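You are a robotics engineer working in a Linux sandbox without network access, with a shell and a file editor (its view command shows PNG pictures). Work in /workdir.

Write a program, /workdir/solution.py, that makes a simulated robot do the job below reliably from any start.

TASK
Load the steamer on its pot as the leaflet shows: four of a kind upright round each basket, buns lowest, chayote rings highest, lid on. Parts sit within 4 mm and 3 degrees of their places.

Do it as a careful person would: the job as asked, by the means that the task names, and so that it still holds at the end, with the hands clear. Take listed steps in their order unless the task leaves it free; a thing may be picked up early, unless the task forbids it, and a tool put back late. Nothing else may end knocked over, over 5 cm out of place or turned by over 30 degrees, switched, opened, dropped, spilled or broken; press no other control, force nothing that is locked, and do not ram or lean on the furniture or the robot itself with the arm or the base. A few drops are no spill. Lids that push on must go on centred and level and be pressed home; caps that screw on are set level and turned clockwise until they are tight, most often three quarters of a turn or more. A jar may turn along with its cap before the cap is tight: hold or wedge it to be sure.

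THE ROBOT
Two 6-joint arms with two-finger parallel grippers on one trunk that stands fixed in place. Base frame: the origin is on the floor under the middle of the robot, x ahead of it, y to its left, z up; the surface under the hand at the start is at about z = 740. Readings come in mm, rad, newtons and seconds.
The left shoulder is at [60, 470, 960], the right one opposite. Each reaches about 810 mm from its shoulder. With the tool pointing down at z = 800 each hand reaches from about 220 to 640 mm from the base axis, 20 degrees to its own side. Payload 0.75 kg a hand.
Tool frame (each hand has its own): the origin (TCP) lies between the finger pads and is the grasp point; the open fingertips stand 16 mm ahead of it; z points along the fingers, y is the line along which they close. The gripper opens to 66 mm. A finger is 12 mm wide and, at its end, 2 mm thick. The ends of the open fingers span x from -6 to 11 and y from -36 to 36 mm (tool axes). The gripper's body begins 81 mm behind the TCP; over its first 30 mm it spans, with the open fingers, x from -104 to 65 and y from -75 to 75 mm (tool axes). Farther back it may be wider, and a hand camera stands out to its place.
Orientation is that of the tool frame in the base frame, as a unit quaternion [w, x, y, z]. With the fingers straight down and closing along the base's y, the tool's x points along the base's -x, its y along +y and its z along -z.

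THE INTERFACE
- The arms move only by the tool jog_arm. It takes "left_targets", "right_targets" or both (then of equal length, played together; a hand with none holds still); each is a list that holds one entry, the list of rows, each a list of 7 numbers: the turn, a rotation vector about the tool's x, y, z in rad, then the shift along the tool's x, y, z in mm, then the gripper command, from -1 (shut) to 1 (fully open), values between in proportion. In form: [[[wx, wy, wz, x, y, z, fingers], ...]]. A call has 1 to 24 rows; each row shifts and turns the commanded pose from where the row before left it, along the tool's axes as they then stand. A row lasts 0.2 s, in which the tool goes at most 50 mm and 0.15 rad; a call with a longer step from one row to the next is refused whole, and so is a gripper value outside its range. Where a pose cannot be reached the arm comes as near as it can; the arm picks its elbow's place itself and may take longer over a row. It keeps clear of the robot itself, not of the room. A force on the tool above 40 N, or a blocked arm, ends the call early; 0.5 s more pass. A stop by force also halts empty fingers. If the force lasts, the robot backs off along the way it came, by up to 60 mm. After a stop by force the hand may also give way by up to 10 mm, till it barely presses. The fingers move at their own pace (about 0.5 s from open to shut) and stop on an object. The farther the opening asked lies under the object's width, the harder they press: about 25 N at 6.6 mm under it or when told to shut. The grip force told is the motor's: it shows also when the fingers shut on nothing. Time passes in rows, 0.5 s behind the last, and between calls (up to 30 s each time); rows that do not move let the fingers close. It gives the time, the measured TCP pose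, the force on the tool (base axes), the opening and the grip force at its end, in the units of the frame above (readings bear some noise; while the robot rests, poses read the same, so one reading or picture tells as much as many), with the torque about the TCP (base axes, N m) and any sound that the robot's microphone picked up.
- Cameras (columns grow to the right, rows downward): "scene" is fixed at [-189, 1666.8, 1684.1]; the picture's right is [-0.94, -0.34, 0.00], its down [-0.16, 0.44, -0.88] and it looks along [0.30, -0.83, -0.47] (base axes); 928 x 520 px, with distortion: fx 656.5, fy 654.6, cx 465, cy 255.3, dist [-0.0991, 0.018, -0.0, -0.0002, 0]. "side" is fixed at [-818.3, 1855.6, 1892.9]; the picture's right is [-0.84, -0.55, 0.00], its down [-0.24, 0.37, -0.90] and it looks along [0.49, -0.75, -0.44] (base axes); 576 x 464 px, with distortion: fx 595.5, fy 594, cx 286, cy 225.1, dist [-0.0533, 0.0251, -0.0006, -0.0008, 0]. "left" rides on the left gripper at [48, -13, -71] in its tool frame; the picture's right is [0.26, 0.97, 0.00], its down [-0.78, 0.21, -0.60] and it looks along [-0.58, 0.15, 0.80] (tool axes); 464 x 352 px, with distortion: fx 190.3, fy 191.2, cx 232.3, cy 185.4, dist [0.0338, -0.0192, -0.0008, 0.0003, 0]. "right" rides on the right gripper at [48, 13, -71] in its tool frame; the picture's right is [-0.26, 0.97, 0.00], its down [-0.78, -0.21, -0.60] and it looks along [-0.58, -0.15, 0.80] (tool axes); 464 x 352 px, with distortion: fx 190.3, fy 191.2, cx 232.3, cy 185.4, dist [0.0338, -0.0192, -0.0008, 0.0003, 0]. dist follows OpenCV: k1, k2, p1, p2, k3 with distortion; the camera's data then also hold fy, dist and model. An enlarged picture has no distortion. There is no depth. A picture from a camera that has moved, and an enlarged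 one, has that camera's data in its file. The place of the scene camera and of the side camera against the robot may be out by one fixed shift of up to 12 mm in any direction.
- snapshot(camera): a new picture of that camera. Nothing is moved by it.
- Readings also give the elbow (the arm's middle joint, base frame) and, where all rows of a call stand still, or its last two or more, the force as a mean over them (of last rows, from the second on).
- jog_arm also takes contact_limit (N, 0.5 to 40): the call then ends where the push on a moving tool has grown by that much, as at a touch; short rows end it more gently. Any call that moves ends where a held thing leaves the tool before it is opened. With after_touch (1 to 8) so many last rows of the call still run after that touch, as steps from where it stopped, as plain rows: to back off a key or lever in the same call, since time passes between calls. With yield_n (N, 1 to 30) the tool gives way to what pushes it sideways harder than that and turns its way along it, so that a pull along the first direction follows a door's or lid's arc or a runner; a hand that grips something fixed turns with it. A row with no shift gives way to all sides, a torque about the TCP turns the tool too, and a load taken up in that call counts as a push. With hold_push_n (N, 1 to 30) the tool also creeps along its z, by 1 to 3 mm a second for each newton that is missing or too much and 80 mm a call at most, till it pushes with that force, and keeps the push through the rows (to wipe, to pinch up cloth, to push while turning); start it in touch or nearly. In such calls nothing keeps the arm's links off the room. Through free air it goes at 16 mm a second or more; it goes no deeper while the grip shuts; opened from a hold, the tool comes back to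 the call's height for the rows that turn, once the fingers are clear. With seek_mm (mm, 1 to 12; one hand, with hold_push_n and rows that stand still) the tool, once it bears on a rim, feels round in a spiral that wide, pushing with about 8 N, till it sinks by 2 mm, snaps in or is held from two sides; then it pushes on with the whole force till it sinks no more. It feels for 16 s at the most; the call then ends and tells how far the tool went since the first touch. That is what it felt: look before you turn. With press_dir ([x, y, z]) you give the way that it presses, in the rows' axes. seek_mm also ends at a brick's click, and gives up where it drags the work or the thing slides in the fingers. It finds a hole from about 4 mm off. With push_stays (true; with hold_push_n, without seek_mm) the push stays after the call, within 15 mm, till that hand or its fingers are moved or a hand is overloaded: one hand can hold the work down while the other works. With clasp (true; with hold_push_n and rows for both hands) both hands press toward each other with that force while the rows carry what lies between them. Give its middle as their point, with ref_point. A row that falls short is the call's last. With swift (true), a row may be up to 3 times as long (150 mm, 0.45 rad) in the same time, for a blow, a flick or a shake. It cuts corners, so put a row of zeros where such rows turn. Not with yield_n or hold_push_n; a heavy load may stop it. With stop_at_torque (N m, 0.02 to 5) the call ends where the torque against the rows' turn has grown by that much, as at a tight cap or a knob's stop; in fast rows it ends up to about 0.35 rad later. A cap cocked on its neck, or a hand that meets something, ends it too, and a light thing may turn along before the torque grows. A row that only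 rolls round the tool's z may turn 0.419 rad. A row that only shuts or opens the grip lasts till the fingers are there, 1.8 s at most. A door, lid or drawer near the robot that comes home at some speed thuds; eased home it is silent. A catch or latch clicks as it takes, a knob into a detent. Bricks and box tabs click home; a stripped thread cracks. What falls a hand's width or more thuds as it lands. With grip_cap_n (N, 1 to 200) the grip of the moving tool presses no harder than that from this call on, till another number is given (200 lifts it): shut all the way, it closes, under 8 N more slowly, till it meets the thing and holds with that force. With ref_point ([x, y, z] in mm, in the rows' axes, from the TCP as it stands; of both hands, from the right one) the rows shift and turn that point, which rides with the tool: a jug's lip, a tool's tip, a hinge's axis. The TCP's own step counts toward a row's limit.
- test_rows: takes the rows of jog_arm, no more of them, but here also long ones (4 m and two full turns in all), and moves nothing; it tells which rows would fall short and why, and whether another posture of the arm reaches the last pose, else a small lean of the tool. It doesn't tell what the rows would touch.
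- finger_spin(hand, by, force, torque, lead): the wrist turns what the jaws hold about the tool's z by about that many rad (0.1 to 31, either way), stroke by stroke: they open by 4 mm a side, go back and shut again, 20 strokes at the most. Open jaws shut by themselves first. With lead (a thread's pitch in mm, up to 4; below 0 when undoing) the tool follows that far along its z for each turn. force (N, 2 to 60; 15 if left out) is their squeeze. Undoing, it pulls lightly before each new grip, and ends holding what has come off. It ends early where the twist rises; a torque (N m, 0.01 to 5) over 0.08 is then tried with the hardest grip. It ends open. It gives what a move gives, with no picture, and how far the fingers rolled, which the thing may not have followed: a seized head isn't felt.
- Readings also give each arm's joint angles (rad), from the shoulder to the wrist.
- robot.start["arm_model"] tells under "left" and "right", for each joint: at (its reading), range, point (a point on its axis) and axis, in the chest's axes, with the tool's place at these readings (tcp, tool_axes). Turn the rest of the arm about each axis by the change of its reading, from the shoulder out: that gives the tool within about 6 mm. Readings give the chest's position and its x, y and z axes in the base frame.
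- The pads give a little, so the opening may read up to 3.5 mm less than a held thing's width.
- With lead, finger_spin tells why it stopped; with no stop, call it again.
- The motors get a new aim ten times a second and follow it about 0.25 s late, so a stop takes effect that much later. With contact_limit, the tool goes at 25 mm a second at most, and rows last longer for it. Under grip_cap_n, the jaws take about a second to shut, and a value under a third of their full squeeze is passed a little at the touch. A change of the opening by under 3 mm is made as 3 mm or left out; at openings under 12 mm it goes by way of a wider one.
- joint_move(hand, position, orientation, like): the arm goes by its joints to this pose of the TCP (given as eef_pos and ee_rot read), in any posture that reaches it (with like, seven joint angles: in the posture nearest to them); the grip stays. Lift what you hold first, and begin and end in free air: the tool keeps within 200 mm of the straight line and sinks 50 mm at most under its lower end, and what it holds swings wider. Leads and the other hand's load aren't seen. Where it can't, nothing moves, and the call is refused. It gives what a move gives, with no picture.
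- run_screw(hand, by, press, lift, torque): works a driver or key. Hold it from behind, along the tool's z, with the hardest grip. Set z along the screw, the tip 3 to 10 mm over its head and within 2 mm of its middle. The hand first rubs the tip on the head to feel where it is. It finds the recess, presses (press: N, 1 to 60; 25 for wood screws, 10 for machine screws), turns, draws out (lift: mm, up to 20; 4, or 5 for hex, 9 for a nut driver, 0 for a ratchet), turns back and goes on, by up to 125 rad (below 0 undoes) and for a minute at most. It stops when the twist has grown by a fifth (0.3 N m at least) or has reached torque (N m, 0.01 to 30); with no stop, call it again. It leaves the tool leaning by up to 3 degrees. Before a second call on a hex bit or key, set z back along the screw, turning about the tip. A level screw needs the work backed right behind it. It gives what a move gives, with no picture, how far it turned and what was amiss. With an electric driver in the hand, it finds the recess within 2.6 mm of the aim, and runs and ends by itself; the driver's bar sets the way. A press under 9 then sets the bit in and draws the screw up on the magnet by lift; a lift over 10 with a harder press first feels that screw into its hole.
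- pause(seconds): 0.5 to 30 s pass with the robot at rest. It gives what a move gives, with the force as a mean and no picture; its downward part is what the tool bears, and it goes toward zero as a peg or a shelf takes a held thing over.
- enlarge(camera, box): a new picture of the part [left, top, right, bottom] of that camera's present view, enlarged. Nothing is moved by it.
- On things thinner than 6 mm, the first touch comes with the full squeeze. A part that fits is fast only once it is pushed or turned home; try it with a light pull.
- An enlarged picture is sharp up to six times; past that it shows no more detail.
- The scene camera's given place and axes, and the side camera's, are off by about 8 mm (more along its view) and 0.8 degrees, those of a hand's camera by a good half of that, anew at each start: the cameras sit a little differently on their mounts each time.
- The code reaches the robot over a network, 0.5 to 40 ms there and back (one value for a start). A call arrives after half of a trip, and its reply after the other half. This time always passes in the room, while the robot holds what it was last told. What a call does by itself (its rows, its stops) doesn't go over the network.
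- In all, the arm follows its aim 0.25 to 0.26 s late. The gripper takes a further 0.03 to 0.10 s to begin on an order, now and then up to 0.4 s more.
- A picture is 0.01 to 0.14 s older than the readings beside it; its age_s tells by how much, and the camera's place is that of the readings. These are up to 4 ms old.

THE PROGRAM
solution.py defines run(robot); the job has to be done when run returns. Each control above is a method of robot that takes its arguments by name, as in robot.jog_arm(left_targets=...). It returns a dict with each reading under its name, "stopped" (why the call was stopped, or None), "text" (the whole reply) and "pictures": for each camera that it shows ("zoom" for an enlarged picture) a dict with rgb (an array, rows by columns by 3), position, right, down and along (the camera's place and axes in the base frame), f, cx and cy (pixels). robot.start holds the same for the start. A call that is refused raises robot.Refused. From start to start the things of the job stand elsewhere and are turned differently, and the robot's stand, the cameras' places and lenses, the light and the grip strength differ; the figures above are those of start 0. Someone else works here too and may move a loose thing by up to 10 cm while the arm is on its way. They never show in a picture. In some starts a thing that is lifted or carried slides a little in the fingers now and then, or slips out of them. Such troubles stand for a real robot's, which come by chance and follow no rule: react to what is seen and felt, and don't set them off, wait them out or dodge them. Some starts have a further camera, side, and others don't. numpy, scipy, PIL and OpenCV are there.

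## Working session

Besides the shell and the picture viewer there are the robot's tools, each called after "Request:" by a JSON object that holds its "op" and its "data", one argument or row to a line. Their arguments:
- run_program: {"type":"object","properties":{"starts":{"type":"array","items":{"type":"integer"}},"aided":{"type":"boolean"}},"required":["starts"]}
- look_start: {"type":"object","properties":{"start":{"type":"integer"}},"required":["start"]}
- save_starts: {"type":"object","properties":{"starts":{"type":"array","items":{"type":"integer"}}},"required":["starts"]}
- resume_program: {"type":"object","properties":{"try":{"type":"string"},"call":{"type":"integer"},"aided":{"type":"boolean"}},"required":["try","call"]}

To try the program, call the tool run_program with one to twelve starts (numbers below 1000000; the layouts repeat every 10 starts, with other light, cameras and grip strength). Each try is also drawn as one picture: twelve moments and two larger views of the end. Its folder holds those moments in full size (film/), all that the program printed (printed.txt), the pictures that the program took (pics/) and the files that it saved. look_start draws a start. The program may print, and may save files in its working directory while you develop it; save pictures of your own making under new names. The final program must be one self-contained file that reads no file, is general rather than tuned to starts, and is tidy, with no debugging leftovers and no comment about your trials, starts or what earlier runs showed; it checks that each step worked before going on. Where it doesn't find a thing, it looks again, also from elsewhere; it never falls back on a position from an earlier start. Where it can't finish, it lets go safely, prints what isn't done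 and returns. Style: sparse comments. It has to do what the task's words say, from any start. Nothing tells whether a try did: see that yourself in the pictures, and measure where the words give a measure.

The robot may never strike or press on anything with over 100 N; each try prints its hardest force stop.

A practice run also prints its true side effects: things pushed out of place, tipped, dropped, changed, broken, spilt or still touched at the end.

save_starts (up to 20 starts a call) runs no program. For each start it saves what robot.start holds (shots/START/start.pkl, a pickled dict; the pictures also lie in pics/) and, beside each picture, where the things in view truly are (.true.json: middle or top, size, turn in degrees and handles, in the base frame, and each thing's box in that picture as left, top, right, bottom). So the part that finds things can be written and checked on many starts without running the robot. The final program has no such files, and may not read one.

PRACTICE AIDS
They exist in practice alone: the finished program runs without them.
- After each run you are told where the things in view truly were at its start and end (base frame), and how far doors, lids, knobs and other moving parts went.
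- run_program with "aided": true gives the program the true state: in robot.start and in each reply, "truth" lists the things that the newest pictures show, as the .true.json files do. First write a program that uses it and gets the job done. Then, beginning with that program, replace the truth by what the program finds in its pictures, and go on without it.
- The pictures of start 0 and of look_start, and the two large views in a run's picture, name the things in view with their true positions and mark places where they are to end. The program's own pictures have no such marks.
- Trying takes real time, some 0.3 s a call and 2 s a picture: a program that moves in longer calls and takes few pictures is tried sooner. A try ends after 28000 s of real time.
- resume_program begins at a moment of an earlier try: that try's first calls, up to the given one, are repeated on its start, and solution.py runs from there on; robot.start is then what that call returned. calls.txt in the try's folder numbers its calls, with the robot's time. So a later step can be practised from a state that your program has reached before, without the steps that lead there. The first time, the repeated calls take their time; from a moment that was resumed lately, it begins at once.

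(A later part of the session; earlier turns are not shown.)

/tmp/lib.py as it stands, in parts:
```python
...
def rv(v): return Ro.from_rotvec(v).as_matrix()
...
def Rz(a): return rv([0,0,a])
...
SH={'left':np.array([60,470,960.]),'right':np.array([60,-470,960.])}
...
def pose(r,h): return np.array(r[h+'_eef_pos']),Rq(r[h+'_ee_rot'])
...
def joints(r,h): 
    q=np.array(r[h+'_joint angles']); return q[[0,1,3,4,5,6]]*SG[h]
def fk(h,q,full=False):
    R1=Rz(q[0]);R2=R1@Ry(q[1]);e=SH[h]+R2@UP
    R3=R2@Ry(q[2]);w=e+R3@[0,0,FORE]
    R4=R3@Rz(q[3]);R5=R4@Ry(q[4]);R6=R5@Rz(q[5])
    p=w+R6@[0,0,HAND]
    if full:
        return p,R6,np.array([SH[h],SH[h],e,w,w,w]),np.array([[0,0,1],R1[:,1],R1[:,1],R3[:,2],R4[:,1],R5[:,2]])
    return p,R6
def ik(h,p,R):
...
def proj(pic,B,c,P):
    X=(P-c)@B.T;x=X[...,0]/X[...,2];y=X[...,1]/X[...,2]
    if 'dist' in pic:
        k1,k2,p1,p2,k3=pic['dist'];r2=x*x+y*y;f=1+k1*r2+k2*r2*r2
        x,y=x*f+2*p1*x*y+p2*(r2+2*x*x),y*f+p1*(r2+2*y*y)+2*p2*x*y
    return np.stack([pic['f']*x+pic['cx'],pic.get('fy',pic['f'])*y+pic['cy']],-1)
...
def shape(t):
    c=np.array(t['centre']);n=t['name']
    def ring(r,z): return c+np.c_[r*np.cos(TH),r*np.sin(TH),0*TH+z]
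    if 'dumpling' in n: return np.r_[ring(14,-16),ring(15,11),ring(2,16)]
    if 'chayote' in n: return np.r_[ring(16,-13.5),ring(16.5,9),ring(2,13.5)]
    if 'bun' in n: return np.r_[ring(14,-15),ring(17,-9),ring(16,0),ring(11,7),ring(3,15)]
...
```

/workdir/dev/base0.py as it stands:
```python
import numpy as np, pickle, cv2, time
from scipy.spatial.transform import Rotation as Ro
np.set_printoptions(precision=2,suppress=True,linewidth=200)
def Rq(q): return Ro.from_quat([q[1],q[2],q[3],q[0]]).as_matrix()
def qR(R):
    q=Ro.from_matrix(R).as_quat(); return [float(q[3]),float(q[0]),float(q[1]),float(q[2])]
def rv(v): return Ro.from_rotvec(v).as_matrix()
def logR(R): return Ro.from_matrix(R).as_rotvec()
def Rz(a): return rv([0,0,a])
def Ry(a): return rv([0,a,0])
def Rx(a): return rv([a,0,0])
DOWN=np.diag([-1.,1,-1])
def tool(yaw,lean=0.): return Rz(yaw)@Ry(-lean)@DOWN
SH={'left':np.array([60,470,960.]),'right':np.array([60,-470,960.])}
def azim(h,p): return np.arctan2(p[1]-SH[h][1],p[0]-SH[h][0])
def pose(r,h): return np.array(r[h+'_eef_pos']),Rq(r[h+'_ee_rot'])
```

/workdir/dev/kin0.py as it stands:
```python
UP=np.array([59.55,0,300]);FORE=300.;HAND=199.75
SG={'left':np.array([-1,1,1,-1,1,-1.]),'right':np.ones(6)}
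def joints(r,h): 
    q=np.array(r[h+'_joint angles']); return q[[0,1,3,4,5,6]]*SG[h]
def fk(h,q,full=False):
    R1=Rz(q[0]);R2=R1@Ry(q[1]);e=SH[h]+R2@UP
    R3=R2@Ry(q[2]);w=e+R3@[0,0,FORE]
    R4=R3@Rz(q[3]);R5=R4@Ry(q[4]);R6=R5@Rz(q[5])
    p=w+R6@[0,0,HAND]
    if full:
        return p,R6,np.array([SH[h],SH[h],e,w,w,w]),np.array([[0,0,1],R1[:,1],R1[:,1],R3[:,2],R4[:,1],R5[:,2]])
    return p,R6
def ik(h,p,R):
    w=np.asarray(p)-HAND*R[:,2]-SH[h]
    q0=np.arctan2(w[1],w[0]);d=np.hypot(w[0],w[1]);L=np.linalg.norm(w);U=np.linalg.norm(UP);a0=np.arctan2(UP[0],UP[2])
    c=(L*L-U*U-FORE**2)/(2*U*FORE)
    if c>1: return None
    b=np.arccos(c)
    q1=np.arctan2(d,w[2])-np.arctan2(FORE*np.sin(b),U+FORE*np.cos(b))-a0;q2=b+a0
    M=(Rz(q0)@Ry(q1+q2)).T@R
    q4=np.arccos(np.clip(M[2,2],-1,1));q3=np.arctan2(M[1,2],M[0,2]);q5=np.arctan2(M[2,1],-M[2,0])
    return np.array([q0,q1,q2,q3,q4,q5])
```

View /workdir/v/a.png

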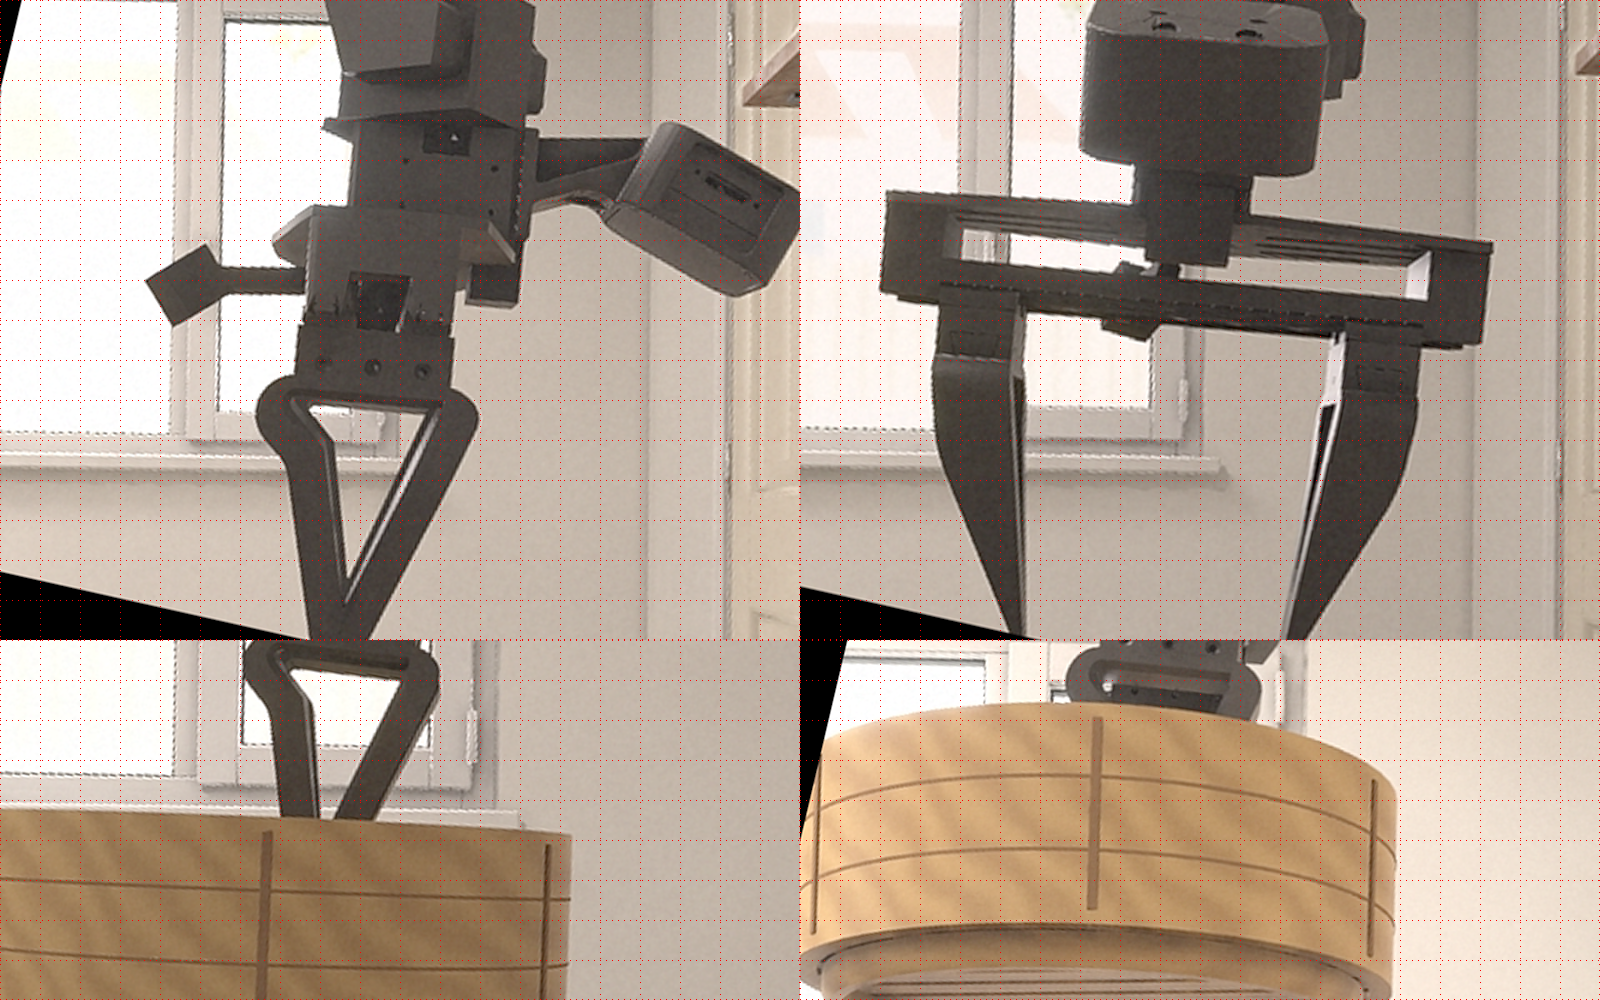

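```bash
cd /workdir; cat > dev/rim0.py <<'E'
from scipy.ndimage import map_coordinates, gaussian_filter1d
def sample(img,u):
    u=u.astype(np.float32);sh=u.shape[:-1]
    u=u.reshape(sh[0],-1,2)
    return cv2.remap(img,u[...,0],u[...,1],cv2.INTER_CUBIC,borderMode=cv2.BORDER_REPLICATE).reshape(*sh,-1)
PH=np.linspace(0,2*np.pi,120,endpoint=False)
def circ(c,r): return np.asarray(c)+r*np.c_[np.cos(PH),np.sin(PH),0*PH]
def rim_edges(pic,img,bad,B,c,C,ro,ri,L,signed):
    X=(circ(C,ro)-c)@B.T
    ok=(X[:,2]>15)&(np.hypot(X[:,0],X[:,1])<1.55*X[:,2])
    uo=proj(pic,B,c,circ(C,ro));ui=proj(pic,B,c,circ(C,ri))
    t=np.roll(uo,-1,0)-np.roll(uo,1,0);n=np.c_[t[:,1],-t[:,0]];n/=np.linalg.norm(n,axis=1)[:,None]
    w=((uo-ui)*n).sum(1);n*=np.sign(w)[:,None];w=np.abs(w)
    H,W=img.shape[:2]
    for u in (uo,ui): ok&=(u[:,0]>3)&(u[:,1]>3)&(u[:,0]<W-4)&(u[:,1]<H-4)
    idx=np.where(ok)[0]
    idx=idx[~bad[uo[idx,1].astype(int),uo[idx,0].astype(int)]&~bad[ui[idx,1].astype(int),ui[idx,0].astype(int)]]
    if len(idx)<3: return None
    uo,ui,n,w=uo[idx],ui[idx],n[idx],w[idx]
    s=np.arange(-L-2,L+2.01,.25)
    po=sample(img,uo[:,None]+s[None,:,None]*n[:,None]);pi=sample(img,ui[:,None]+s[None,:,None]*n[:,None])
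    go=gaussian_filter1d(po,2.5,axis=1,order=1)*4;gi=gaussian_filter1d(pi,2.5,axis=1,order=1)*4
    go=np.linalg.norm(go,axis=2)/1.7;gi=np.maximum(gi[...,:2].mean(2),0) if signed else np.linalg.norm(gi,axis=2)/1.7
    sc=np.sqrt(go+1e-3)*np.sqrt(gi+1e-3);sc[:,np.abs(s)>L]=0
    k=sc.argmax(1);out=[]
    for g,u,tag in((go,uo,0),(gi,ui,1)):
        gg=np.where(np.abs(np.arange(len(s))[None]-k[:,None])<=5,g,-1);kk=gg.argmax(1).clip(1,len(s)-2);r=np.arange(len(kk))
        a,b,d=g[r,kk-1],g[r,kk],g[r,kk+1];good=(b>=a)&(b>=d)&(b>3)
        off=s[kk]+.25*.5*(a-d)/(a-2*b+d-1e-9)
        out.append((idx[good],(u+off[:,None]*n)[good],n[good],b[good],w[good]))
    return out
E
cat dev/base0.py dev/kin0.py dev/truepose.py dev/rim0.py > /tmp/lib.py; cat > dev/an3.py <<'E'
exec(open('/tmp/lib.py').read())
import sys
def fit(pic,circles,x,show=None):
    B0=np.array([pic['right'],pic['down'],pic['along']]);c0=np.array(pic['position'])
    img=pic['rgb'].astype(np.float32);bad=BAD
    if x is None:
        g=cv2.GaussianBlur(img[...,1],(0,0),1)-cv2.GaussianBlur(img[...,1],(0,0),4);g=np.clip(g,-8,15)*(img[...,0]-img[...,2]>50);g[bad]=0
        P=np.concatenate([circ(C,72.5) for C,_,_,sg in circles if sg]);P=P[((P-c0)@B0[2])>.6*np.linalg.norm(P-c0,axis=1)]
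        best=(-1e9,)
        gp=np.pad(g,200)
        for rz in np.radians(np.arange(-5,5.1,1.25)):
          for rx in np.radians(np.arange(-6,6.1,.6)):
            for ry in np.radians(np.arange(-6,6.1,.6)):
                w=B0.T@[rx,ry,rz];u=np.round(proj(pic,B0@rv(w).T,c0,P)).astype(int)+200
                sc=gp[u[:,1].clip(0,751),u[:,0].clip(0,863)].sum()
                if sc>best[0]: best=(sc,w)
        x=np.r_[best[1],0,0,0]
    x=np.r_[x[:6],np.zeros(4)]
    for L in (7,4,2,1.5):
        B=B0@rv(x[:3]).T;E=[]
        for C,ro,ri,sg in circles:
            o=rim_edges(pic,img,bad,B,c0+x[3:6],C,ro,ri,L,sg)
            if o is None: continue
            for k,(r,(idx,u,n,b,w)) in enumerate(zip((ro,ri),o)):
                E.append((circ(C,r)[idx],circ([0,0,0],1)[idx],np.full(len(idx),k+(0 if sg else 2)),u,n,np.minimum(b/10,1)))
        P,D,K,U,N,Wt=[np.concatenate(z) for z in zip(*E)]
        f=lambda x:np.r_[((proj(pic,B0@rv(x[:3]).T,c0+x[3:6],P+D*x[6:][K][:,None])-U)*N).sum(1)*Wt,x[3:6]/40,x[6:]*[10,1,10,1]]
        r=least_squares(f,x,loss='cauchy',f_scale=L/5,x_scale=[.01]*3+[3]*7);x=r.x
    cov=np.linalg.inv(r.jac.T@r.jac)*.4**2
    if show is not None:
        im=cv2.resize(pic['rgb'],None,fx=2,fy=2)
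        for u,e in zip(U,r.fun): cv2.circle(im,tuple(np.round(u*2+.5).astype(int)),1,(0,255,0) if abs(e)<.5 else (255,0,0),-1)
        show.append(im)
    return x,np.mean(np.abs(r.fun)<.5),len(U),np.sqrt(np.diag(cov)),cov[:6,:6]
OUT={};show=[]
for s in (0,21):
    L=pickle.load(open(f'runs/008_start{s}/log.pkl','rb'));T=L[0]['pic']['truth']
    st=np.array([e['pic']['pictures']['left']['rgb'] for e in L[43:]]).astype(float)
    BAD=cv2.dilate((np.percentile(st.max(3),90,axis=0)<125).astype(np.uint8),np.ones((7,7)))>0
    circles=[(np.array([*t['centre'][:2],t['foot_top_z'][1]]),*((75,70,True) if 'basket' in t['name'] else (77,69,False))) for t in T if 'small' in t['name']]
    OUT[s]=[];x=None
    for i,e in enumerate(L):
        pic=e['pic']['pictures']['left']
        x,inl,n,sd,cov=fit(pic,circles,x if 0<i<43 else None,show if i in(0,50) else None)
        p,R=pose(e['r'],'left');q=joints(e['r'],'left');Ra=Rz(q[0]).T
        dt=x[3:6]+(rv(x[:3])-np.eye(3))@(p-pic['position'])
        OUT[s].append(dict(x=x[:6],cov=cov,inl=inl,n=n,q=q,qc=e['qc'],r=e['r'],tag=e['tag'],B=np.array([pic['right'],pic['down'],pic['along']]),c=pic['position']))
        if s==0: print(e['tag'],q,'rot',np.degrees(Ra@x[:3]),'tcp',np.round(Ra@dt,1),'%.2f'%inl,n,'%.2f'%sd[3:6].max(),np.round(x[[7,9]],1))
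pickle.dump(OUT,open('/tmp/OUT.pkl','wb'))
cv2.imwrite('v/a.png',np.vstack([np.hstack(show[:2]),np.hstack(show[2:])])[...,::-1])
E
time python3 dev/an3.py
```

```text
base [-0.29  0.23  1.57 -0.    1.66 -0.  ] rot [-0.8   3.81 -1.53] tcp [1.6 5.3 1.6] 0.95 679 0.28 [-0.9  0. ]
j0 [-0.21  0.23  1.58 -0.    1.66  0.  ] rot [-0.82  3.76 -1.55] tcp [1.6 4.1 1.8] 0.96 631 0.27 [-0.9  0.1]
j0 [-0.24  0.23  1.58 -0.    1.66 -0.  ] rot [-0.84  3.81 -1.53] tcp [1.7 4.6 1.5] 0.96 637 0.29 [-0.9  0. ]
j0 [-0.28  0.23  1.58 -0.    1.66 -0.  ] rot [-0.78  3.81 -1.56] tcp [1.5 5.  1.9] 0.95 669 0.28 [-0.9  0. ]
j0 [-0.32  0.23  1.58 -0.    1.66 -0.  ] rot [-0.81  3.84 -1.54] tcp [1.3 5.8 1.4] 0.97 684 0.28 [-0.8  0. ]
j0 [-0.36  0.23  1.58 -0.    1.66 -0.  ] rot [-0.83  3.89 -1.56] tcp [1.3 6.4 1.5] 0.98 684 0.30 [-0.8  0. ]
j0 [-0.33  0.23  1.58 -0.    1.66  0.  ] rot [-0.8   3.87 -1.55] tcp [1.3 5.7 1.5] 0.97 682 0.30 [-0.8  0. ]
j0 [-0.29  0.23  1.58 -0.    1.66  0.  ] rot [-0.81  3.82 -1.55] tcp [1.6 5.  1.5] 0.96 677 0.28 [-0.8  0. ]
j1 [-0.29  0.29  1.58 -0.    1.66  0.  ] rot [-0.87  3.82 -1.5 ] tcp [1.4 5.  2.5] 0.95 669 0.23 [-0.8  0. ]
j1 [-0.29  0.27  1.58 -0.    1.66 -0.  ] rot [-0.9   3.84 -1.49] tcp [1.7 5.2 2. ] 0.95 667 0.25 [-0.8  0. ]
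j1 [-0.29  0.23  1.58 -0.    1.66 -0.  ] rot [-0.77  3.78 -1.54] tcp [1.5 4.8 1.7] 0.95 669 0.27 [-0.8  0. ]
j1 [-0.29  0.19  1.58  0.    1.66 -0.  ] rot [-0.75  3.81 -1.58] tcp [1.5 5.2 1.4] 0.96 679 0.32 [-0.8  0. ]
j1 [-0.29  0.15  1.58  0.    1.66 -0.  ] rot [-0.69  3.79 -1.6 ] tcp [1.6 5.2 0.7] 0.98 692 0.36 [-0.9 -0.1]
j1 [-0.29  0.17  1.58 -0.    1.66  0.  ] rot [-0.72  3.78 -1.58] tcp [1.6 5.1 1.2] 0.97 688 0.33 [-0.9 -0. ]
j1 [-0.29  0.21  1.58  0.    1.66  0.  ] rot [-0.71  3.81 -1.57] tcp [1.4 4.8 1.6] 0.96 681 0.31 [-0.9  0. ]
j2 [-0.29  0.21  1.66 -0.    1.66 -0.  ] rot [-0.89  3.84 -1.48] tcp [1.7 5.4 2.6] 0.97 642 0.28 [-0.9  0. ]
j2 [-0.29  0.21  1.63 -0.    1.66 -0.  ] rot [-0.84  3.82 -1.53] tcp [1.5 4.9 2.2] 0.97 655 0.28 [-0.9  0. ]
j2 [-0.29  0.21  1.59  0.    1.66 -0.  ] rot [-0.81  3.83 -1.53] tcp [1.7 5.1 1.8] 0.95 675 0.29 [-0.8  0. ]
j2 [-0.29  0.21  1.55 -0.    1.66 -0.  ] rot [-0.76  3.8  -1.58] tcp [1.5 5.1 1.2] 0.95 691 0.30 [-0.8 -0.1]
j2 [-0.29  0.21  1.51  0.    1.66 -0.  ] rot [-0.7   3.8  -1.65] tcp [1.7 5.1 1.1] 0.95 640 0.34 [-0.9 -0.1]
j2 [-0.29  0.21  1.53  0.    1.66 -0.  ] rot [-0.69  3.79 -1.61] tcp [1.2 5.1 1.2] 0.94 681 0.31 [-0.9  0.1]
j2 [-0.29  0.21  1.57 -0.    1.66 -0.  ] rot [-0.76  3.83 -1.55] tcp [1.4 5.1 1.5] 0.96 678 0.29 [-0.8  0. ]
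j3 [-0.29  0.22  1.57  0.08  1.66 -0.  ] rot [-0.73  3.94 -1.28] tcp [1.4 5.1 1.7] 0.95 617 0.32 [-0.8  0. ]
j3 [-0.29  0.22  1.57  0.04  1.66 -0.  ] rot [-0.72  3.87 -1.41] tcp [1.4 5.1 1.9] 0.94 653 0.30 [-0.8  0. ]
j3 [-0.29  0.22  1.57  0.    1.66  0.  ] rot [-0.77  3.81 -1.55] tcp [1.6 5.  1.7] 0.96 681 0.30 [-0.9  0. ]
j3 [-0.29  0.22  1.58 -0.04  1.66  0.  ] rot [-0.77  3.73 -1.68] tcp [1.4 5.  1.5] 0.96 687 0.31 [-0.9  0. ]
j3 [-0.29  0.22  1.58 -0.07  1.66  0.  ] rot [-0.86  3.69 -1.8 ] tcp [1.5 5.1 1.5] 0.97 706 0.30 [-0.9 -0.1]
j3 [-0.29  0.22  1.58 -0.04  1.66  0.  ] rot [-0.81  3.75 -1.69] tcp [1.5 5.2 1.6] 0.96 686 0.30 [-0.8  0. ]
j3 [-0.29  0.22  1.58 -0.    1.66 -0.  ] rot [-0.76  3.81 -1.56] tcp [1.3 5.1 1.6] 0.95 681 0.30 [-0.9  0. ]
j4 [-0.29  0.22  1.58  0.    1.74 -0.  ] rot [-0.87  3.85 -1.5 ] tcp [1.9 5.1 2.4] 0.97 651 0.32 [-0.9  0. ]
j4 [-0.29  0.22  1.58  0.    1.7  -0.  ] rot [-0.84  3.83 -1.54] tcp [1.4 5.  2.1] 0.97 664 0.30 [-0.9  0. ]
j4 [-0.29  0.22  1.58  0.    1.66 -0.  ] rot [-0.76  3.78 -1.55] tcp [1.3 5.3 1.9] 0.96 679 0.29 [-0.8  0. ]
j4 [-0.29  0.22  1.58  0.    1.62 -0.  ] rot [-0.71  3.8  -1.58] tcp [1.2 5.2 1.2] 0.95 650 0.27 [-0.9  0. ]
j4 [-0.29  0.22  1.58  0.    1.58 -0.  ] rot [-0.69  3.8  -1.64] tcp [1.4 5.3 1.1] 0.94 593 0.28 [-0.8  0.1]
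j4 [-0.29  0.22  1.58 -0.    1.61 -0.  ] rot [-0.71  3.78 -1.6 ] tcp [1.  5.2 1.2] 0.96 635 0.28 [-0.9  0. ]
j4 [-0.29  0.22  1.58  0.    1.66 -0.  ] rot [-0.78  3.8  -1.56] tcp [1.4 5.2 1.6] 0.95 678 0.30 [-0.9  0. ]
j5 [-0.29  0.22  1.58 -0.    1.66  0.07] rot [-0.76  3.83 -1.56] tcp [1.5 4.8 1.7] 0.96 676 0.29 [-0.8  0. ]
j5 [-0.29  0.22  1.58  0.    1.66  0.05] rot [-0.76  3.81 -1.54] tcp [1.7 4.9 1.5] 0.95 676 0.29 [-0.9  0. ]
j5 [-0.29  0.22  1.58 -0.    1.66  0.01] rot [-0.76  3.82 -1.56] tcp [1.7 4.9 1.8] 0.95 678 0.29 [-0.8  0. ]
j5 [-0.29  0.22  1.58 -0.    1.66 -0.03] rot [-0.74  3.8  -1.56] tcp [1.3 5.2 1.6] 0.94 682 0.29 [-0.8  0. ]
j5 [-0.29  0.22  1.58  0.    1.66 -0.07] rot [-0.72  3.83 -1.58] tcp [1.5 5.1 1.6] 0.95 661 0.29 [-0.9  0. ]
j5 [-0.29  0.22  1.58 -0.    1.66 -0.04] rot [-0.73  3.79 -1.58] tcp [1.3 5.1 1.8] 0.95 678 0.29 [-0.9  0. ]
j5 [-0.29  0.22  1.58  0.    1.66 -0.01] rot [-0.74  3.8  -1.54] tcp [1.4 4.8 1.9] 0.95 682 0.30 [-0.8  0. ]
rand [-0.67 -0.75  2.68  0.41  0.8  -0.8 ] rot [ 1.03  4.03 -0.19] tcp [-1.7 15.3 -6.5] 0.91 568 0.16 [-0.9  0.1]
rand [ 0.28  0.32  1.56 -0.36  1.5   2.15] rot [-1.19  3.11 -2.71] tcp [-1.1 -8.   4.2] 0.91 720 0.29 [-0.9 -0.2]
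rand [ 0.2  -0.22  2.31 -0.45  1.    1.53] rot [-1.21  2.86 -2.8 ] tcp [ 1.4 -8.6 -1.4] 0.92 675 0.21 [-0.9 -0.2]
rand [-0.69 -0.14  2.11  0.27  1.1  -1.28] rot [ 0.46  4.39 -0.69] tcp [-4.7 14.  -2.3] 0.93 469 0.27 [-0.9  0. ]
rand [-0.2  -0.56  2.47 -0.1   0.91  0.29] rot [ 0.01  3.61 -1.95] tcp [ 3.1  2.7 -6.2] 0.94 608 0.19 [-1.  0.]
rand [-0.71 -0.19  2.09  0.26  1.2  -1.41] rot [ 0.39  4.43 -0.81] tcp [-5.4 13.1 -1.6] 0.96 512 0.37 [-0.9  0. ]
rand [-0.3  -0.28  1.96 -0.01  1.45  0.13] rot [-0.31  3.76 -1.71] tcp [ 1.6  4.7 -2.9] 0.97 685 0.39 [-0.9  0. ]
rand [-1.16 -0.1   2.1   0.52  1.29 -1.94] rot [0.56 4.76 0.24] tcp [-12.1  17.5   2. ] 0.88 628 0.31 [-0.8  0.7]
rand [-0.3   0.54  1.18 -0.    1.92 -0.01] rot [-1.05  3.88 -1.45] tcp [2.4 5.3 3.9] 0.98 693 0.23 [-0.9  0. ]
rand [-0.04  0.37  1.46 -0.35  1.66 -0.84] rot [-0.76  2.82 -2.72] tcp [-0.1  2.5  2.5] 0.98 570 0.31 [-0.9  0. ]
rand [-0.59 -0.32  1.99  0.07  1.42 -0.76] rot [-0.02  3.97 -1.49] tcp [-2.3 10.8 -3.1] 0.95 657 0.31 [-0.9  0. ]
rand [ 0.5   0.26  1.87 -0.55  1.47  2.33] rot [-2.17  2.64 -2.78] tcp [ -1.6 -11.6   7.4] 0.82 773 0.22 [-0.9 -0.3]
rand [-0.34 -0.32  2.16 -0.06  1.16  0.33] rot [-0.2   3.69 -1.88] tcp [ 1.7  4.9 -4.2] 0.94 660 0.28 [-1.   0.2]
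rand [-0.33  0.28  1.48  0.06  1.72  0.2 ] rot [-0.84  3.95 -1.37] tcp [1.8 5.3 1.9] 0.96 618 0.31 [-0.8  0. ]
rand [-0.32  0.05  1.71  0.    1.57  0.04] rot [-0.59  3.81 -1.59] tcp [1.3 5.5 0.1] 0.96 706 0.35 [-0.9 -0.1]
rand [-0.2   0.09  1.74 -0.22  1.37 -1.32] rot [-0.29  3.27 -2.51] tcp [-2.4  4.5 -0.9] 0.95 542 0.32 [-0.9  0. ]
rand [ 0.16  0.16  1.51 -0.15  1.59  2.12] rot [-0.58  3.67 -2.22] tcp [-0.8 -6.2  1.4] 0.95 754 0.37 [-0.9 -0.1]
rand [-0.3   0.18  1.54 -0.12  1.45 -1.38] rot [ 0.16  3.63 -2.22] tcp [-2.7  5.6 -1.5] 0.96 586 0.51 [-0.9  0. ]
rand [-1.31 -0.18  2.28  0.65  1.29 -2.05] rot [0.83 4.7  0.53] tcp [-14.4  18.2   3.9] 0.86 624 0.30 [-0.9  0.2]
rand [-0.72 -0.12  2.08  0.36  1.09 -1.31] rot [ 0.64  4.38 -0.47] tcp [-5.1 14.2 -1.9] 0.95 504 0.24 [-0.9  0. ]
rand [-0.36  0.58  1.04  0.18  1.98  0.39] rot [-1.03  4.22 -0.86] tcp [3.  4.2 3.1] 0.96 589 0.43 [-0.9 -0.1]
rand [-0.41  0.34  1.53  0.14  1.69  0.35] rot [-0.94  4.14 -0.95] tcp [1.4 6.2 2.4] 0.95 606 0.23 [-0.9  0.1]
rand [ 0.16  0.2   1.89 -0.43  1.32  2.19] rot [-1.53  3.14 -2.98] tcp [ 0.3 -7.8  3.9] 0.89 605 0.22 [-0.9  0.8]
rand [-0.05  0.27  1.64 -0.48  1.44 -1.13] rot [-0.89  2.46 -3.02] tcp [-1.9  2.   0.9] 0.97 498 0.34 [-0.8  0. ]
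rand [-0.27  0.4   1.09 -0.15  2.   -0.43] rot [-0.79  3.5  -2.18] tcp [1.1 6.7 2.5] 0.97 748 0.48 [-0.9  0.1]
rand [-0.17 -0.11  1.89  0.03  1.44  0.48] rot [-0.49  3.83 -1.55] tcp [ 2.   2.4 -1.5] 0.94 677 0.34 [-0.9  0.1]
rand [-0.11  0.03  1.87 -0.1   1.28  1.72] rot [-0.59  3.92 -2.07] tcp [ 0.6 -2.6 -1. ] 0.92 643 0.28 [-0.8  0.2]
rand [-0.35  0.52  1.22 -0.12  1.91 -0.24] rot [-1.07  3.7  -1.84] tcp [1.8 6.8 3.8] 0.98 702 0.25 [-0.9  0. ]
rand [ 0.38 -0.15  2.29 -0.61  1.07  1.8 ] rot [-1.69  2.4  -3.09] tcp [  0.3 -12.1   1.6] 0.91 688 0.21 [-0.9 -0.2]
rand [-0.46  0.13  1.76  0.26  1.49  0.84] rot [-0.32  4.14 -0.61] tcp [-0.2  5.1  0.5] 0.96 578 0.41 [-1. -0.]
rand [-0.29  0.07  1.64  0.19  1.41  1.83] rot [-0.1   4.43 -1.02] tcp [-0.1  0.3 -2.4] 0.96 676 0.36 [-0.8  0.1]
rand [-0.53 -0.16  1.91  0.06  1.38 -1.02] rot [ 0.05  4.14 -1.49] tcp [-2.4 10.2 -2.3] 0.97 592 0.37 [-0.9  0.9]
rand [-0.53 -0.14  1.97  0.26  1.34  1.5 ] rot [-0.13  4.61 -0.77] tcp [-0.9  4.8 -2.7] 0.94 614 0.30 [-0.9  0. ]
rand [-0.2   0.52  1.19 -0.13  1.97 -0.25] rot [-1.19  3.64 -1.85] tcp [2.7 5.1 4.2] 0.98 624 0.31 [-0.8  0.2]
rand [-0.43  0.6   1.    0.09  2.    0.2 ] rot [-1.08  4.06 -1.21] tcp [2.1 6.2 3.1] 0.97 627 0.28 [-0.9 -0.1]
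rand [-0.38  0.16  1.67  0.09  1.35  1.44] rot [-0.47  4.42 -1.51] tcp [ 0.8  2.8 -2.1] 0.95 656 0.24 [-0.9  0.2]
rand [-0.27  0.02  1.74 -0.01  1.44 -0.15] rot [-0.45  3.79 -1.76] tcp [ 1.2  5.4 -1.3] 0.95 548 0.34 [-0.8 -0. ]
rand [-0.19 -0.13  1.98 -0.03  1.29  0.89] rot [-0.46  3.78 -1.75] tcp [ 1.6  1.  -2.5] 0.95 685 0.30 [-0.9  0. ]
rand [-0.09 -0.19  2.19 -0.15  0.97  0.65] rot [-0.46  3.53 -2.15] tcp [ 2.6  0.  -4.2] 0.97 543 0.20 [-0.9 -0.1]
rand [-0.15  0.42  1.16 -0.19  1.97 -0.46] rot [-0.92  3.42 -2.23] tcp [1.7 5.3 3. ] 0.98 686 0.38 [-0.9  0.2]
real	0m24.028s
user	0m23.764s
sys	0m0.436s
```

```bash
cd /workdir; cat > dev/an4.py <<'E'
exec(open('/tmp/lib.py').read())
OUT=pickle.load(open('/tmp/OUT.pkl','rb'))
h='left'
def feats(o,names):
    p,R=pose(o['r'],h);q=ik(h,p,R);_,_,pts,ax=fk(h,q,True);c=o['c'];g=np.array([0,0,-1.])
    rot=lambda a,pt:np.r_[a,np.cross(a,c-pt)]
    tr=lambda a:np.r_[0,0,0,a]
    F={}
    for i,k in enumerate('xyz'):
        e=np.eye(3)[i];F['bR'+k]=rot(e,SH[h]-[0,0,100])/1000;F['bT'+k]=tr(e);F['cR'+k]=rot(R[:,i],c)/1000;F['cT'+k]=tr(R[:,i])
    for j in range(6):
        F[f'o{j}']=rot(ax[j],pts[j])/1000
        F[f'k{j}']=rot(ax[j],pts[j])/1000*q[j]
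        F[f's{j}']=rot(ax[j],pts[j])/1000*np.sin(q[j]);F[f'c{j}']=rot(ax[j],pts[j])/1000*np.cos(q[j])
        coms=[(.8,(pts[1]+pts[2])/2,1),(.7,(pts[2]+pts[3])/2,2),(.8,pts[3]+R@[-8,0,90],5)]
        tau=sum(m*np.cross(x-pts[j],g)@ax[j]*.00981 for m,x,l in coms if l>=j)
        F[f'g{j}']=rot(ax[j],pts[j])/1000*tau
        F[f'b{j}']=rot(ax[j],pts[j])/1000*np.tanh(tau/.03)
    F['Lu']=tr((pts[2]-pts[1])/306);F['Lf']=tr(ax[3])
    return np.array([F[n] for n in names]).T
def fit(O,names,verbose=True):
    A=[];b=[];raw=[]
    for o in O:
        if o['inl']<.8: continue
        C=o['cov']+np.diag([3e-4]*3+[.15]*3)**2;Wm=np.linalg.inv(np.linalg.cholesky(C));f=feats(o,names)
        A.append(Wm@f);b.append(Wm@o['x']);raw.append((f,o['x']))
    A=np.vstack(A);b=np.concatenate(b);H=A.T@A+np.eye(len(names))/50**2
    x=np.linalg.solve(H,A.T@b);sd=np.sqrt(np.diag(np.linalg.inv(H)))
    e=np.array([f@x-y for f,y in raw])
    if verbose: print(' chi %.2f'%np.sqrt(np.mean((A@x-b)**2)),'rot mrad',e[:,:3].std(0)*1000,'mm',e[:,3:].std(0),'\n   ',' '.join(f'{n}={v:.1f}({s:.1f})' for n,v,s in zip(names,x,sd)))
    return np.sum((A@x-b)**2)
cam=['cRx','cRy','cRz','cTx','cTy','cTz'];off=[f'o{j}' for j in range(5)]
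extra=['bRx','bRy','bTx','bTy','bTz','Lu','Lf']+[k+str(j) for k in 'kscgb' for j in range(6) if not(k in'gb' and j==0)]
for s in OUT:
    O=OUT[s][:1]+OUT[s][1:43:3]+OUT[s][43:]
    names=cam+off;print(s);fit(O,names)
    for it in range(6):
        sc=sorted((fit(O,names+[e],False),e) for e in extra if e not in names);print([(round(a),b) for a,b in sc[:4]])
        names=names+[sc[0][1]]
    fit(O,names)
E
python3 dev/an4.py
```

```text
0
 chi 11.36 rot mrad [5.03 4.05 2.72] mm [1.85 2.92 3.2 ] 
    cRx=-1.0(0.1) cRy=2.0(0.1) cRz=40.0(0.1) cTx=-5.9(0.0) cTy=4.6(0.0) cTz=2.5(0.1) o0=10.3(0.1) o1=22.9(0.2) o2=-33.9(0.2) o3=-4.0(0.1) o4=74.5(0.2)
[(1318, 'bTx'), (22054, 'Lf'), (26649, 'c2'), (26843, 'k2')]
[(1027, 'bRy'), (1082, 'bRx'), (1195, 'c5'), (1211, 'bTz')]
[(900, 'g4'), (944, 'k4'), (946, 'c4'), (952, 'g2')]
[(810, 'bRx'), (846, 'c5'), (872, 's5'), (875, 'k5')]
[(771, 'c5'), (787, 'Lu'), (790, 's5'), (793, 'k5')]
[(714, 'k5'), (729, 's5'), (743, 'Lu'), (746, 's0')]
 chi 1.47 rot mrad [1.43 1.73 0.93] mm [0.42 0.36 0.47] 
    cRx=1.4(0.1) cRy=-3.8(0.2) cRz=33.2(0.2) cTx=-2.1(0.1) cTy=3.6(0.0) cTz=0.7(0.1) o0=1.5(0.1) o1=-0.5(0.5) o2=10.6(0.3) o3=-5.9(0.1) o4=63.2(0.3) bTx=15.0(0.1) bRy=-4.0(0.4) g4=-4.9(0.4) bRx=1.7(0.2) c5=-1.3(0.1) k5=-0.6(0.1)
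21
 chi 3.91 rot mrad [2.59 3.58 1.01] mm [1.16 1.14 1.23] 
    cRx=1.8(0.1) cRy=2.5(0.1) cRz=39.9(0.1) cTx=2.1(0.0) cTy=1.0(0.0) cTz=-7.2(0.1) o0=-17.4(0.1) o1=16.2(0.2) o2=-20.8(0.2) o3=52.5(0.1) o4=27.7(0.2)
[(2102, 'bTx'), (2454, 'bTy'), (2811, 'Lf'), (3023, 'bRx')]
[(668, 'bRx'), (1384, 'bTy'), (1423, 'bRy'), (1957, 'c5')]
[(521, 'bTy'), (624, 'c3'), (631, 'b3'), (636, 'g3')]
[(497, 'g4'), (502, 'g2'), (504, 's1'), (504, 'k1')]
[(477, 'c0'), (478, 'b3'), (483, 'bRy'), (484, 'g3')]
[(453, 'b3'), (453, 'g3'), (459, 's3'), (460, 'k3')]
 chi 1.19 rot mrad [1.24 1.69 0.51] mm [0.51 0.43 0.33] 
    cRx=4.8(0.1) cRy=-0.9(0.2) cRz=41.4(0.3) cTx=3.5(0.1) cTy=1.9(0.1) cTz=-7.5(0.1) o0=-14.1(0.6) o1=5.1(0.3) o2=-8.1(0.4) o3=50.1(0.2) o4=25.1(0.3) bTx=3.3(0.1) bRx=7.1(0.2) bTy=-1.8(0.1) g4=-3.0(0.5) c0=-2.6(0.5) b3=-0.4(0.1)
```

```bash
cd /workdir; cat > /tmp/a.py <<'E'
exec(open('/tmp/lib.py').read())
g=pickle.load(open('runs/008_start21/geo.pkl','rb'))
def rect(pic,c,ex,ez,W,H,s):
    u,v=np.meshgrid((np.arange(W*s)/s-W/2),-(np.arange(H*s)/s-H/2))
    P=np.array(c)+u[...,None]*ex+v[...,None]*ez
    B=np.array([pic['right'],pic['down'],pic['along']]);m=proj(pic,B,pic['position'],P).astype(np.float32)
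    o=cv2.remap(pic['rgb'],m[...,0],m[...,1],cv2.INTER_CUBIC);o=(255*(o/255.)**.7).astype(np.uint8)
    for k in range(0,max(W,H)+1,10):
        o[:,min(k*s,W*s-1)][::6]=(255,0,0);o[min(k*s,H*s-1)][::6]=(255,0,0)
    return o
X=np.array([1.,0,0]);Z=np.array([0,0,1.])
p=np.array(g['f0']['r']['left_eef_pos']);print(p)
a=rect(g['f0'],p+[0,-33,30],X,Z,110,130,7);b=rect(g['f1'],p+[0,0,30],X,Z,130,130,7)
cv2.imwrite('v/a.png',np.hstack([a,b])[...,::-1])
E
python3 /tmp/a.py
```

```text
[357.9 225.4 932.3]
```

View /workdir/v/a.png

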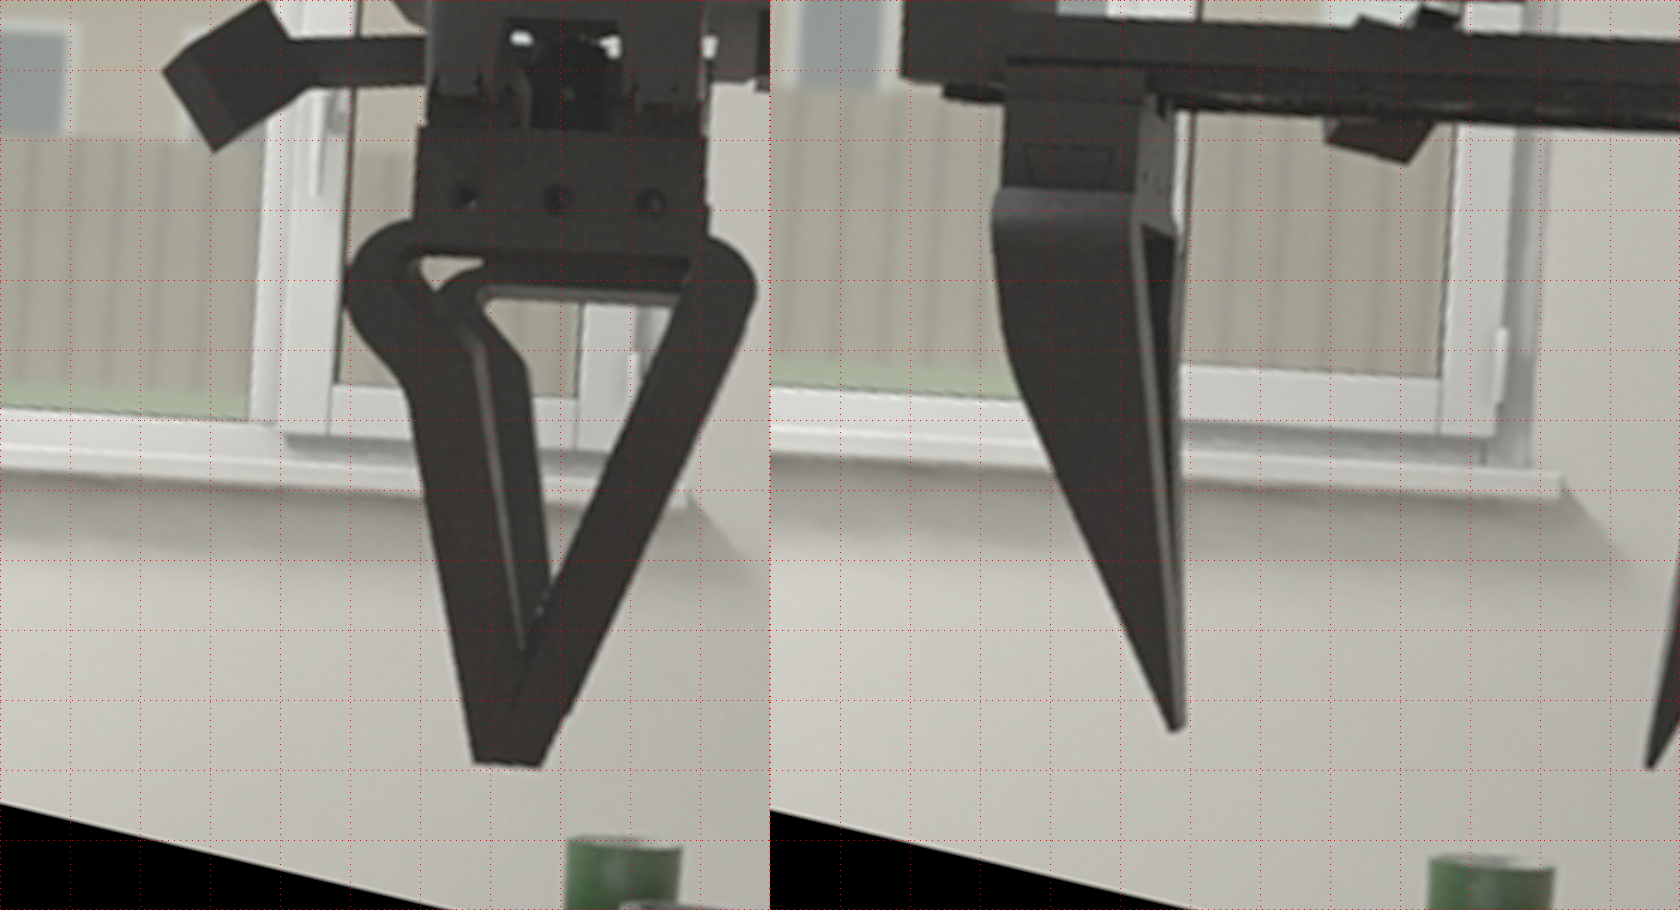

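```bash
cd /workdir; cat > /tmp/a.py <<'E'
exec(open('/tmp/lib.py').read())
def tau(h,q):
    p,R,pts,ax=fk(h,q,True);g=np.array([0,0,-1.])
    coms=[(.8,(pts[1]+pts[2])/2,1),(.7,(pts[2]+pts[3])/2,2),(.8,pts[3]+R@[-8,0,90],5)]
    return np.array([sum(m*np.cross(x-pts[j],g)@ax[j]*.00981 for m,x,l in coms if l>=j) for j in range(6)])
for s in (0,21):
    L=pickle.load(open(f'runs/008_start{s}/log.pkl','rb'));h='left'
    qc=np.array([e['qc'] for e in L]);q=np.array([ik(h,*pose(e['r'],h)) for e in L]);T=np.array([tau(h,x) for x in q])[1:]
    d=(q-qc)[1:]*1000;mv=np.diff(q,axis=0)*1000
    for j in range(6):
        m=np.abs(mv[:,j])>10;sg=np.sign(mv[:,j])
        A=np.c_[np.ones(len(d)),T[:,j],-sg,-sg*np.abs(T[:,j])]
        c=np.linalg.lstsq(A[m],d[m,j],rcond=1e-6)[0]
        print(s,j,np.round(c,1),'sd %.1f'%np.std((A@c-d[:,j])[m]),'tau',T[:,j].min().round(2),T[:,j].max().round(2),np.round(d[j*7:j*7+7,j],0))
for h in SH:
    M=[];Tt=[]
    for s in range(20):
        r=pickle.load(open(f'shots/{s}/start.pkl','rb'));p,R=pose(r,h);pic=r['pictures'][h]
        M.append(R.T@np.array([pic['right'],pic['down'],pic['along']]).T);Tt.append(R.T@(pic['position']-p))
    print(h,np.mean(Tt,0),np.std(Tt,0),np.round(np.mean(M,0).T,4).tolist(),np.std(M,0).max())
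print(set((pickle.load(open(f'shots/{s}/start.pkl','rb'))['pictures']['right']['f'],*pickle.load(open(f'shots/{s}/start.pkl','rb'))['pictures']['right']['dist']) for s in range(20)))
E
python3 /tmp/a.py
```

```text
0 0 [-0.4  0.   5.8  0. ] sd 2.3 tau 0.0 0.0 [-5.  4.  7.  6.  7. -5. -8.]
0 1 [2.7 2.2 2.1 1.6] sd 2.5 tau 0.5 7.21 [ 4. 25. 26. 25. 25.  3.  1.]
0 2 [9.3 0.7 8.1 0.4] sd 3.6 tau 2.59 3.52 [ 3. 13. 21. 19. 21.  0. -2.]
0 3 [-0.4 16.   1.5 -6.1] sd 2.6 tau -0.4 0.35 [-2.  4.  1.  3.  5. -1. -1.]
0 4 [-1.4  9.6  2.7 -1.2] sd 2.9 tau -0.36 0.29 [-7. -2. -1. -3. -0. -7. -3.]
0 5 [  -1.1   77.2    5.  -793.9] sd 3.4 tau -0.0 0.0 [-8.  6.  9.  7.  4. -5. -7.]
21 0 [0.2 0.  5.  0. ] sd 2.4 tau 0.0 0.0 [-5.  4.  4.  3.  2. -1. -6.]
21 1 [5.3 2.2 1.8 1.6] sd 2.5 tau 1.1 7.22 [ 6. 32. 28. 27. 27.  5.  4.]
21 2 [8.8 0.4 2.4 1.6] sd 3.6 tau 2.73 3.55 [ 7. 22. 14. 12. 12.  1. -2.]
21 3 [ 0.2 12.   1.9 -3.9] sd 2.2 tau -0.38 0.37 [-2.  3.  4.  2.  1. -1. -4.]
21 4 [-2.2 10.7  0.6  3.5] sd 2.9 tau -0.35 0.24 [-7. -2.  1. -0. -1. -9. -5.]
21 5 [ -0.6 215.1   4.8 406.5] sd 3.6 tau -0.0 0.0 [-6.  1.  8.  3.  3. -8. -9.]
left [ 48.33 -13.2  -71.53] [0.14 0.17 0.14] [[0.2565, 0.9666, -0.0001], [-0.7759, 0.2058, -0.5964], [-0.5764, 0.1531, 0.8027]] 0.0013983962257191646
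right [ 48.35  13.69 -69.49] [0.2  0.17 0.13] [[-0.2563, 0.9666, -0.0001], [-0.7755, -0.2057, -0.5969], [-0.577, -0.1529, 0.8023]] 0.0012150878041351089
{(190.3, np.float64(0.0338), np.float64(-0.0192), np.float64(-0.0008), np.float64(0.0003), np.float64(0.0))}
```

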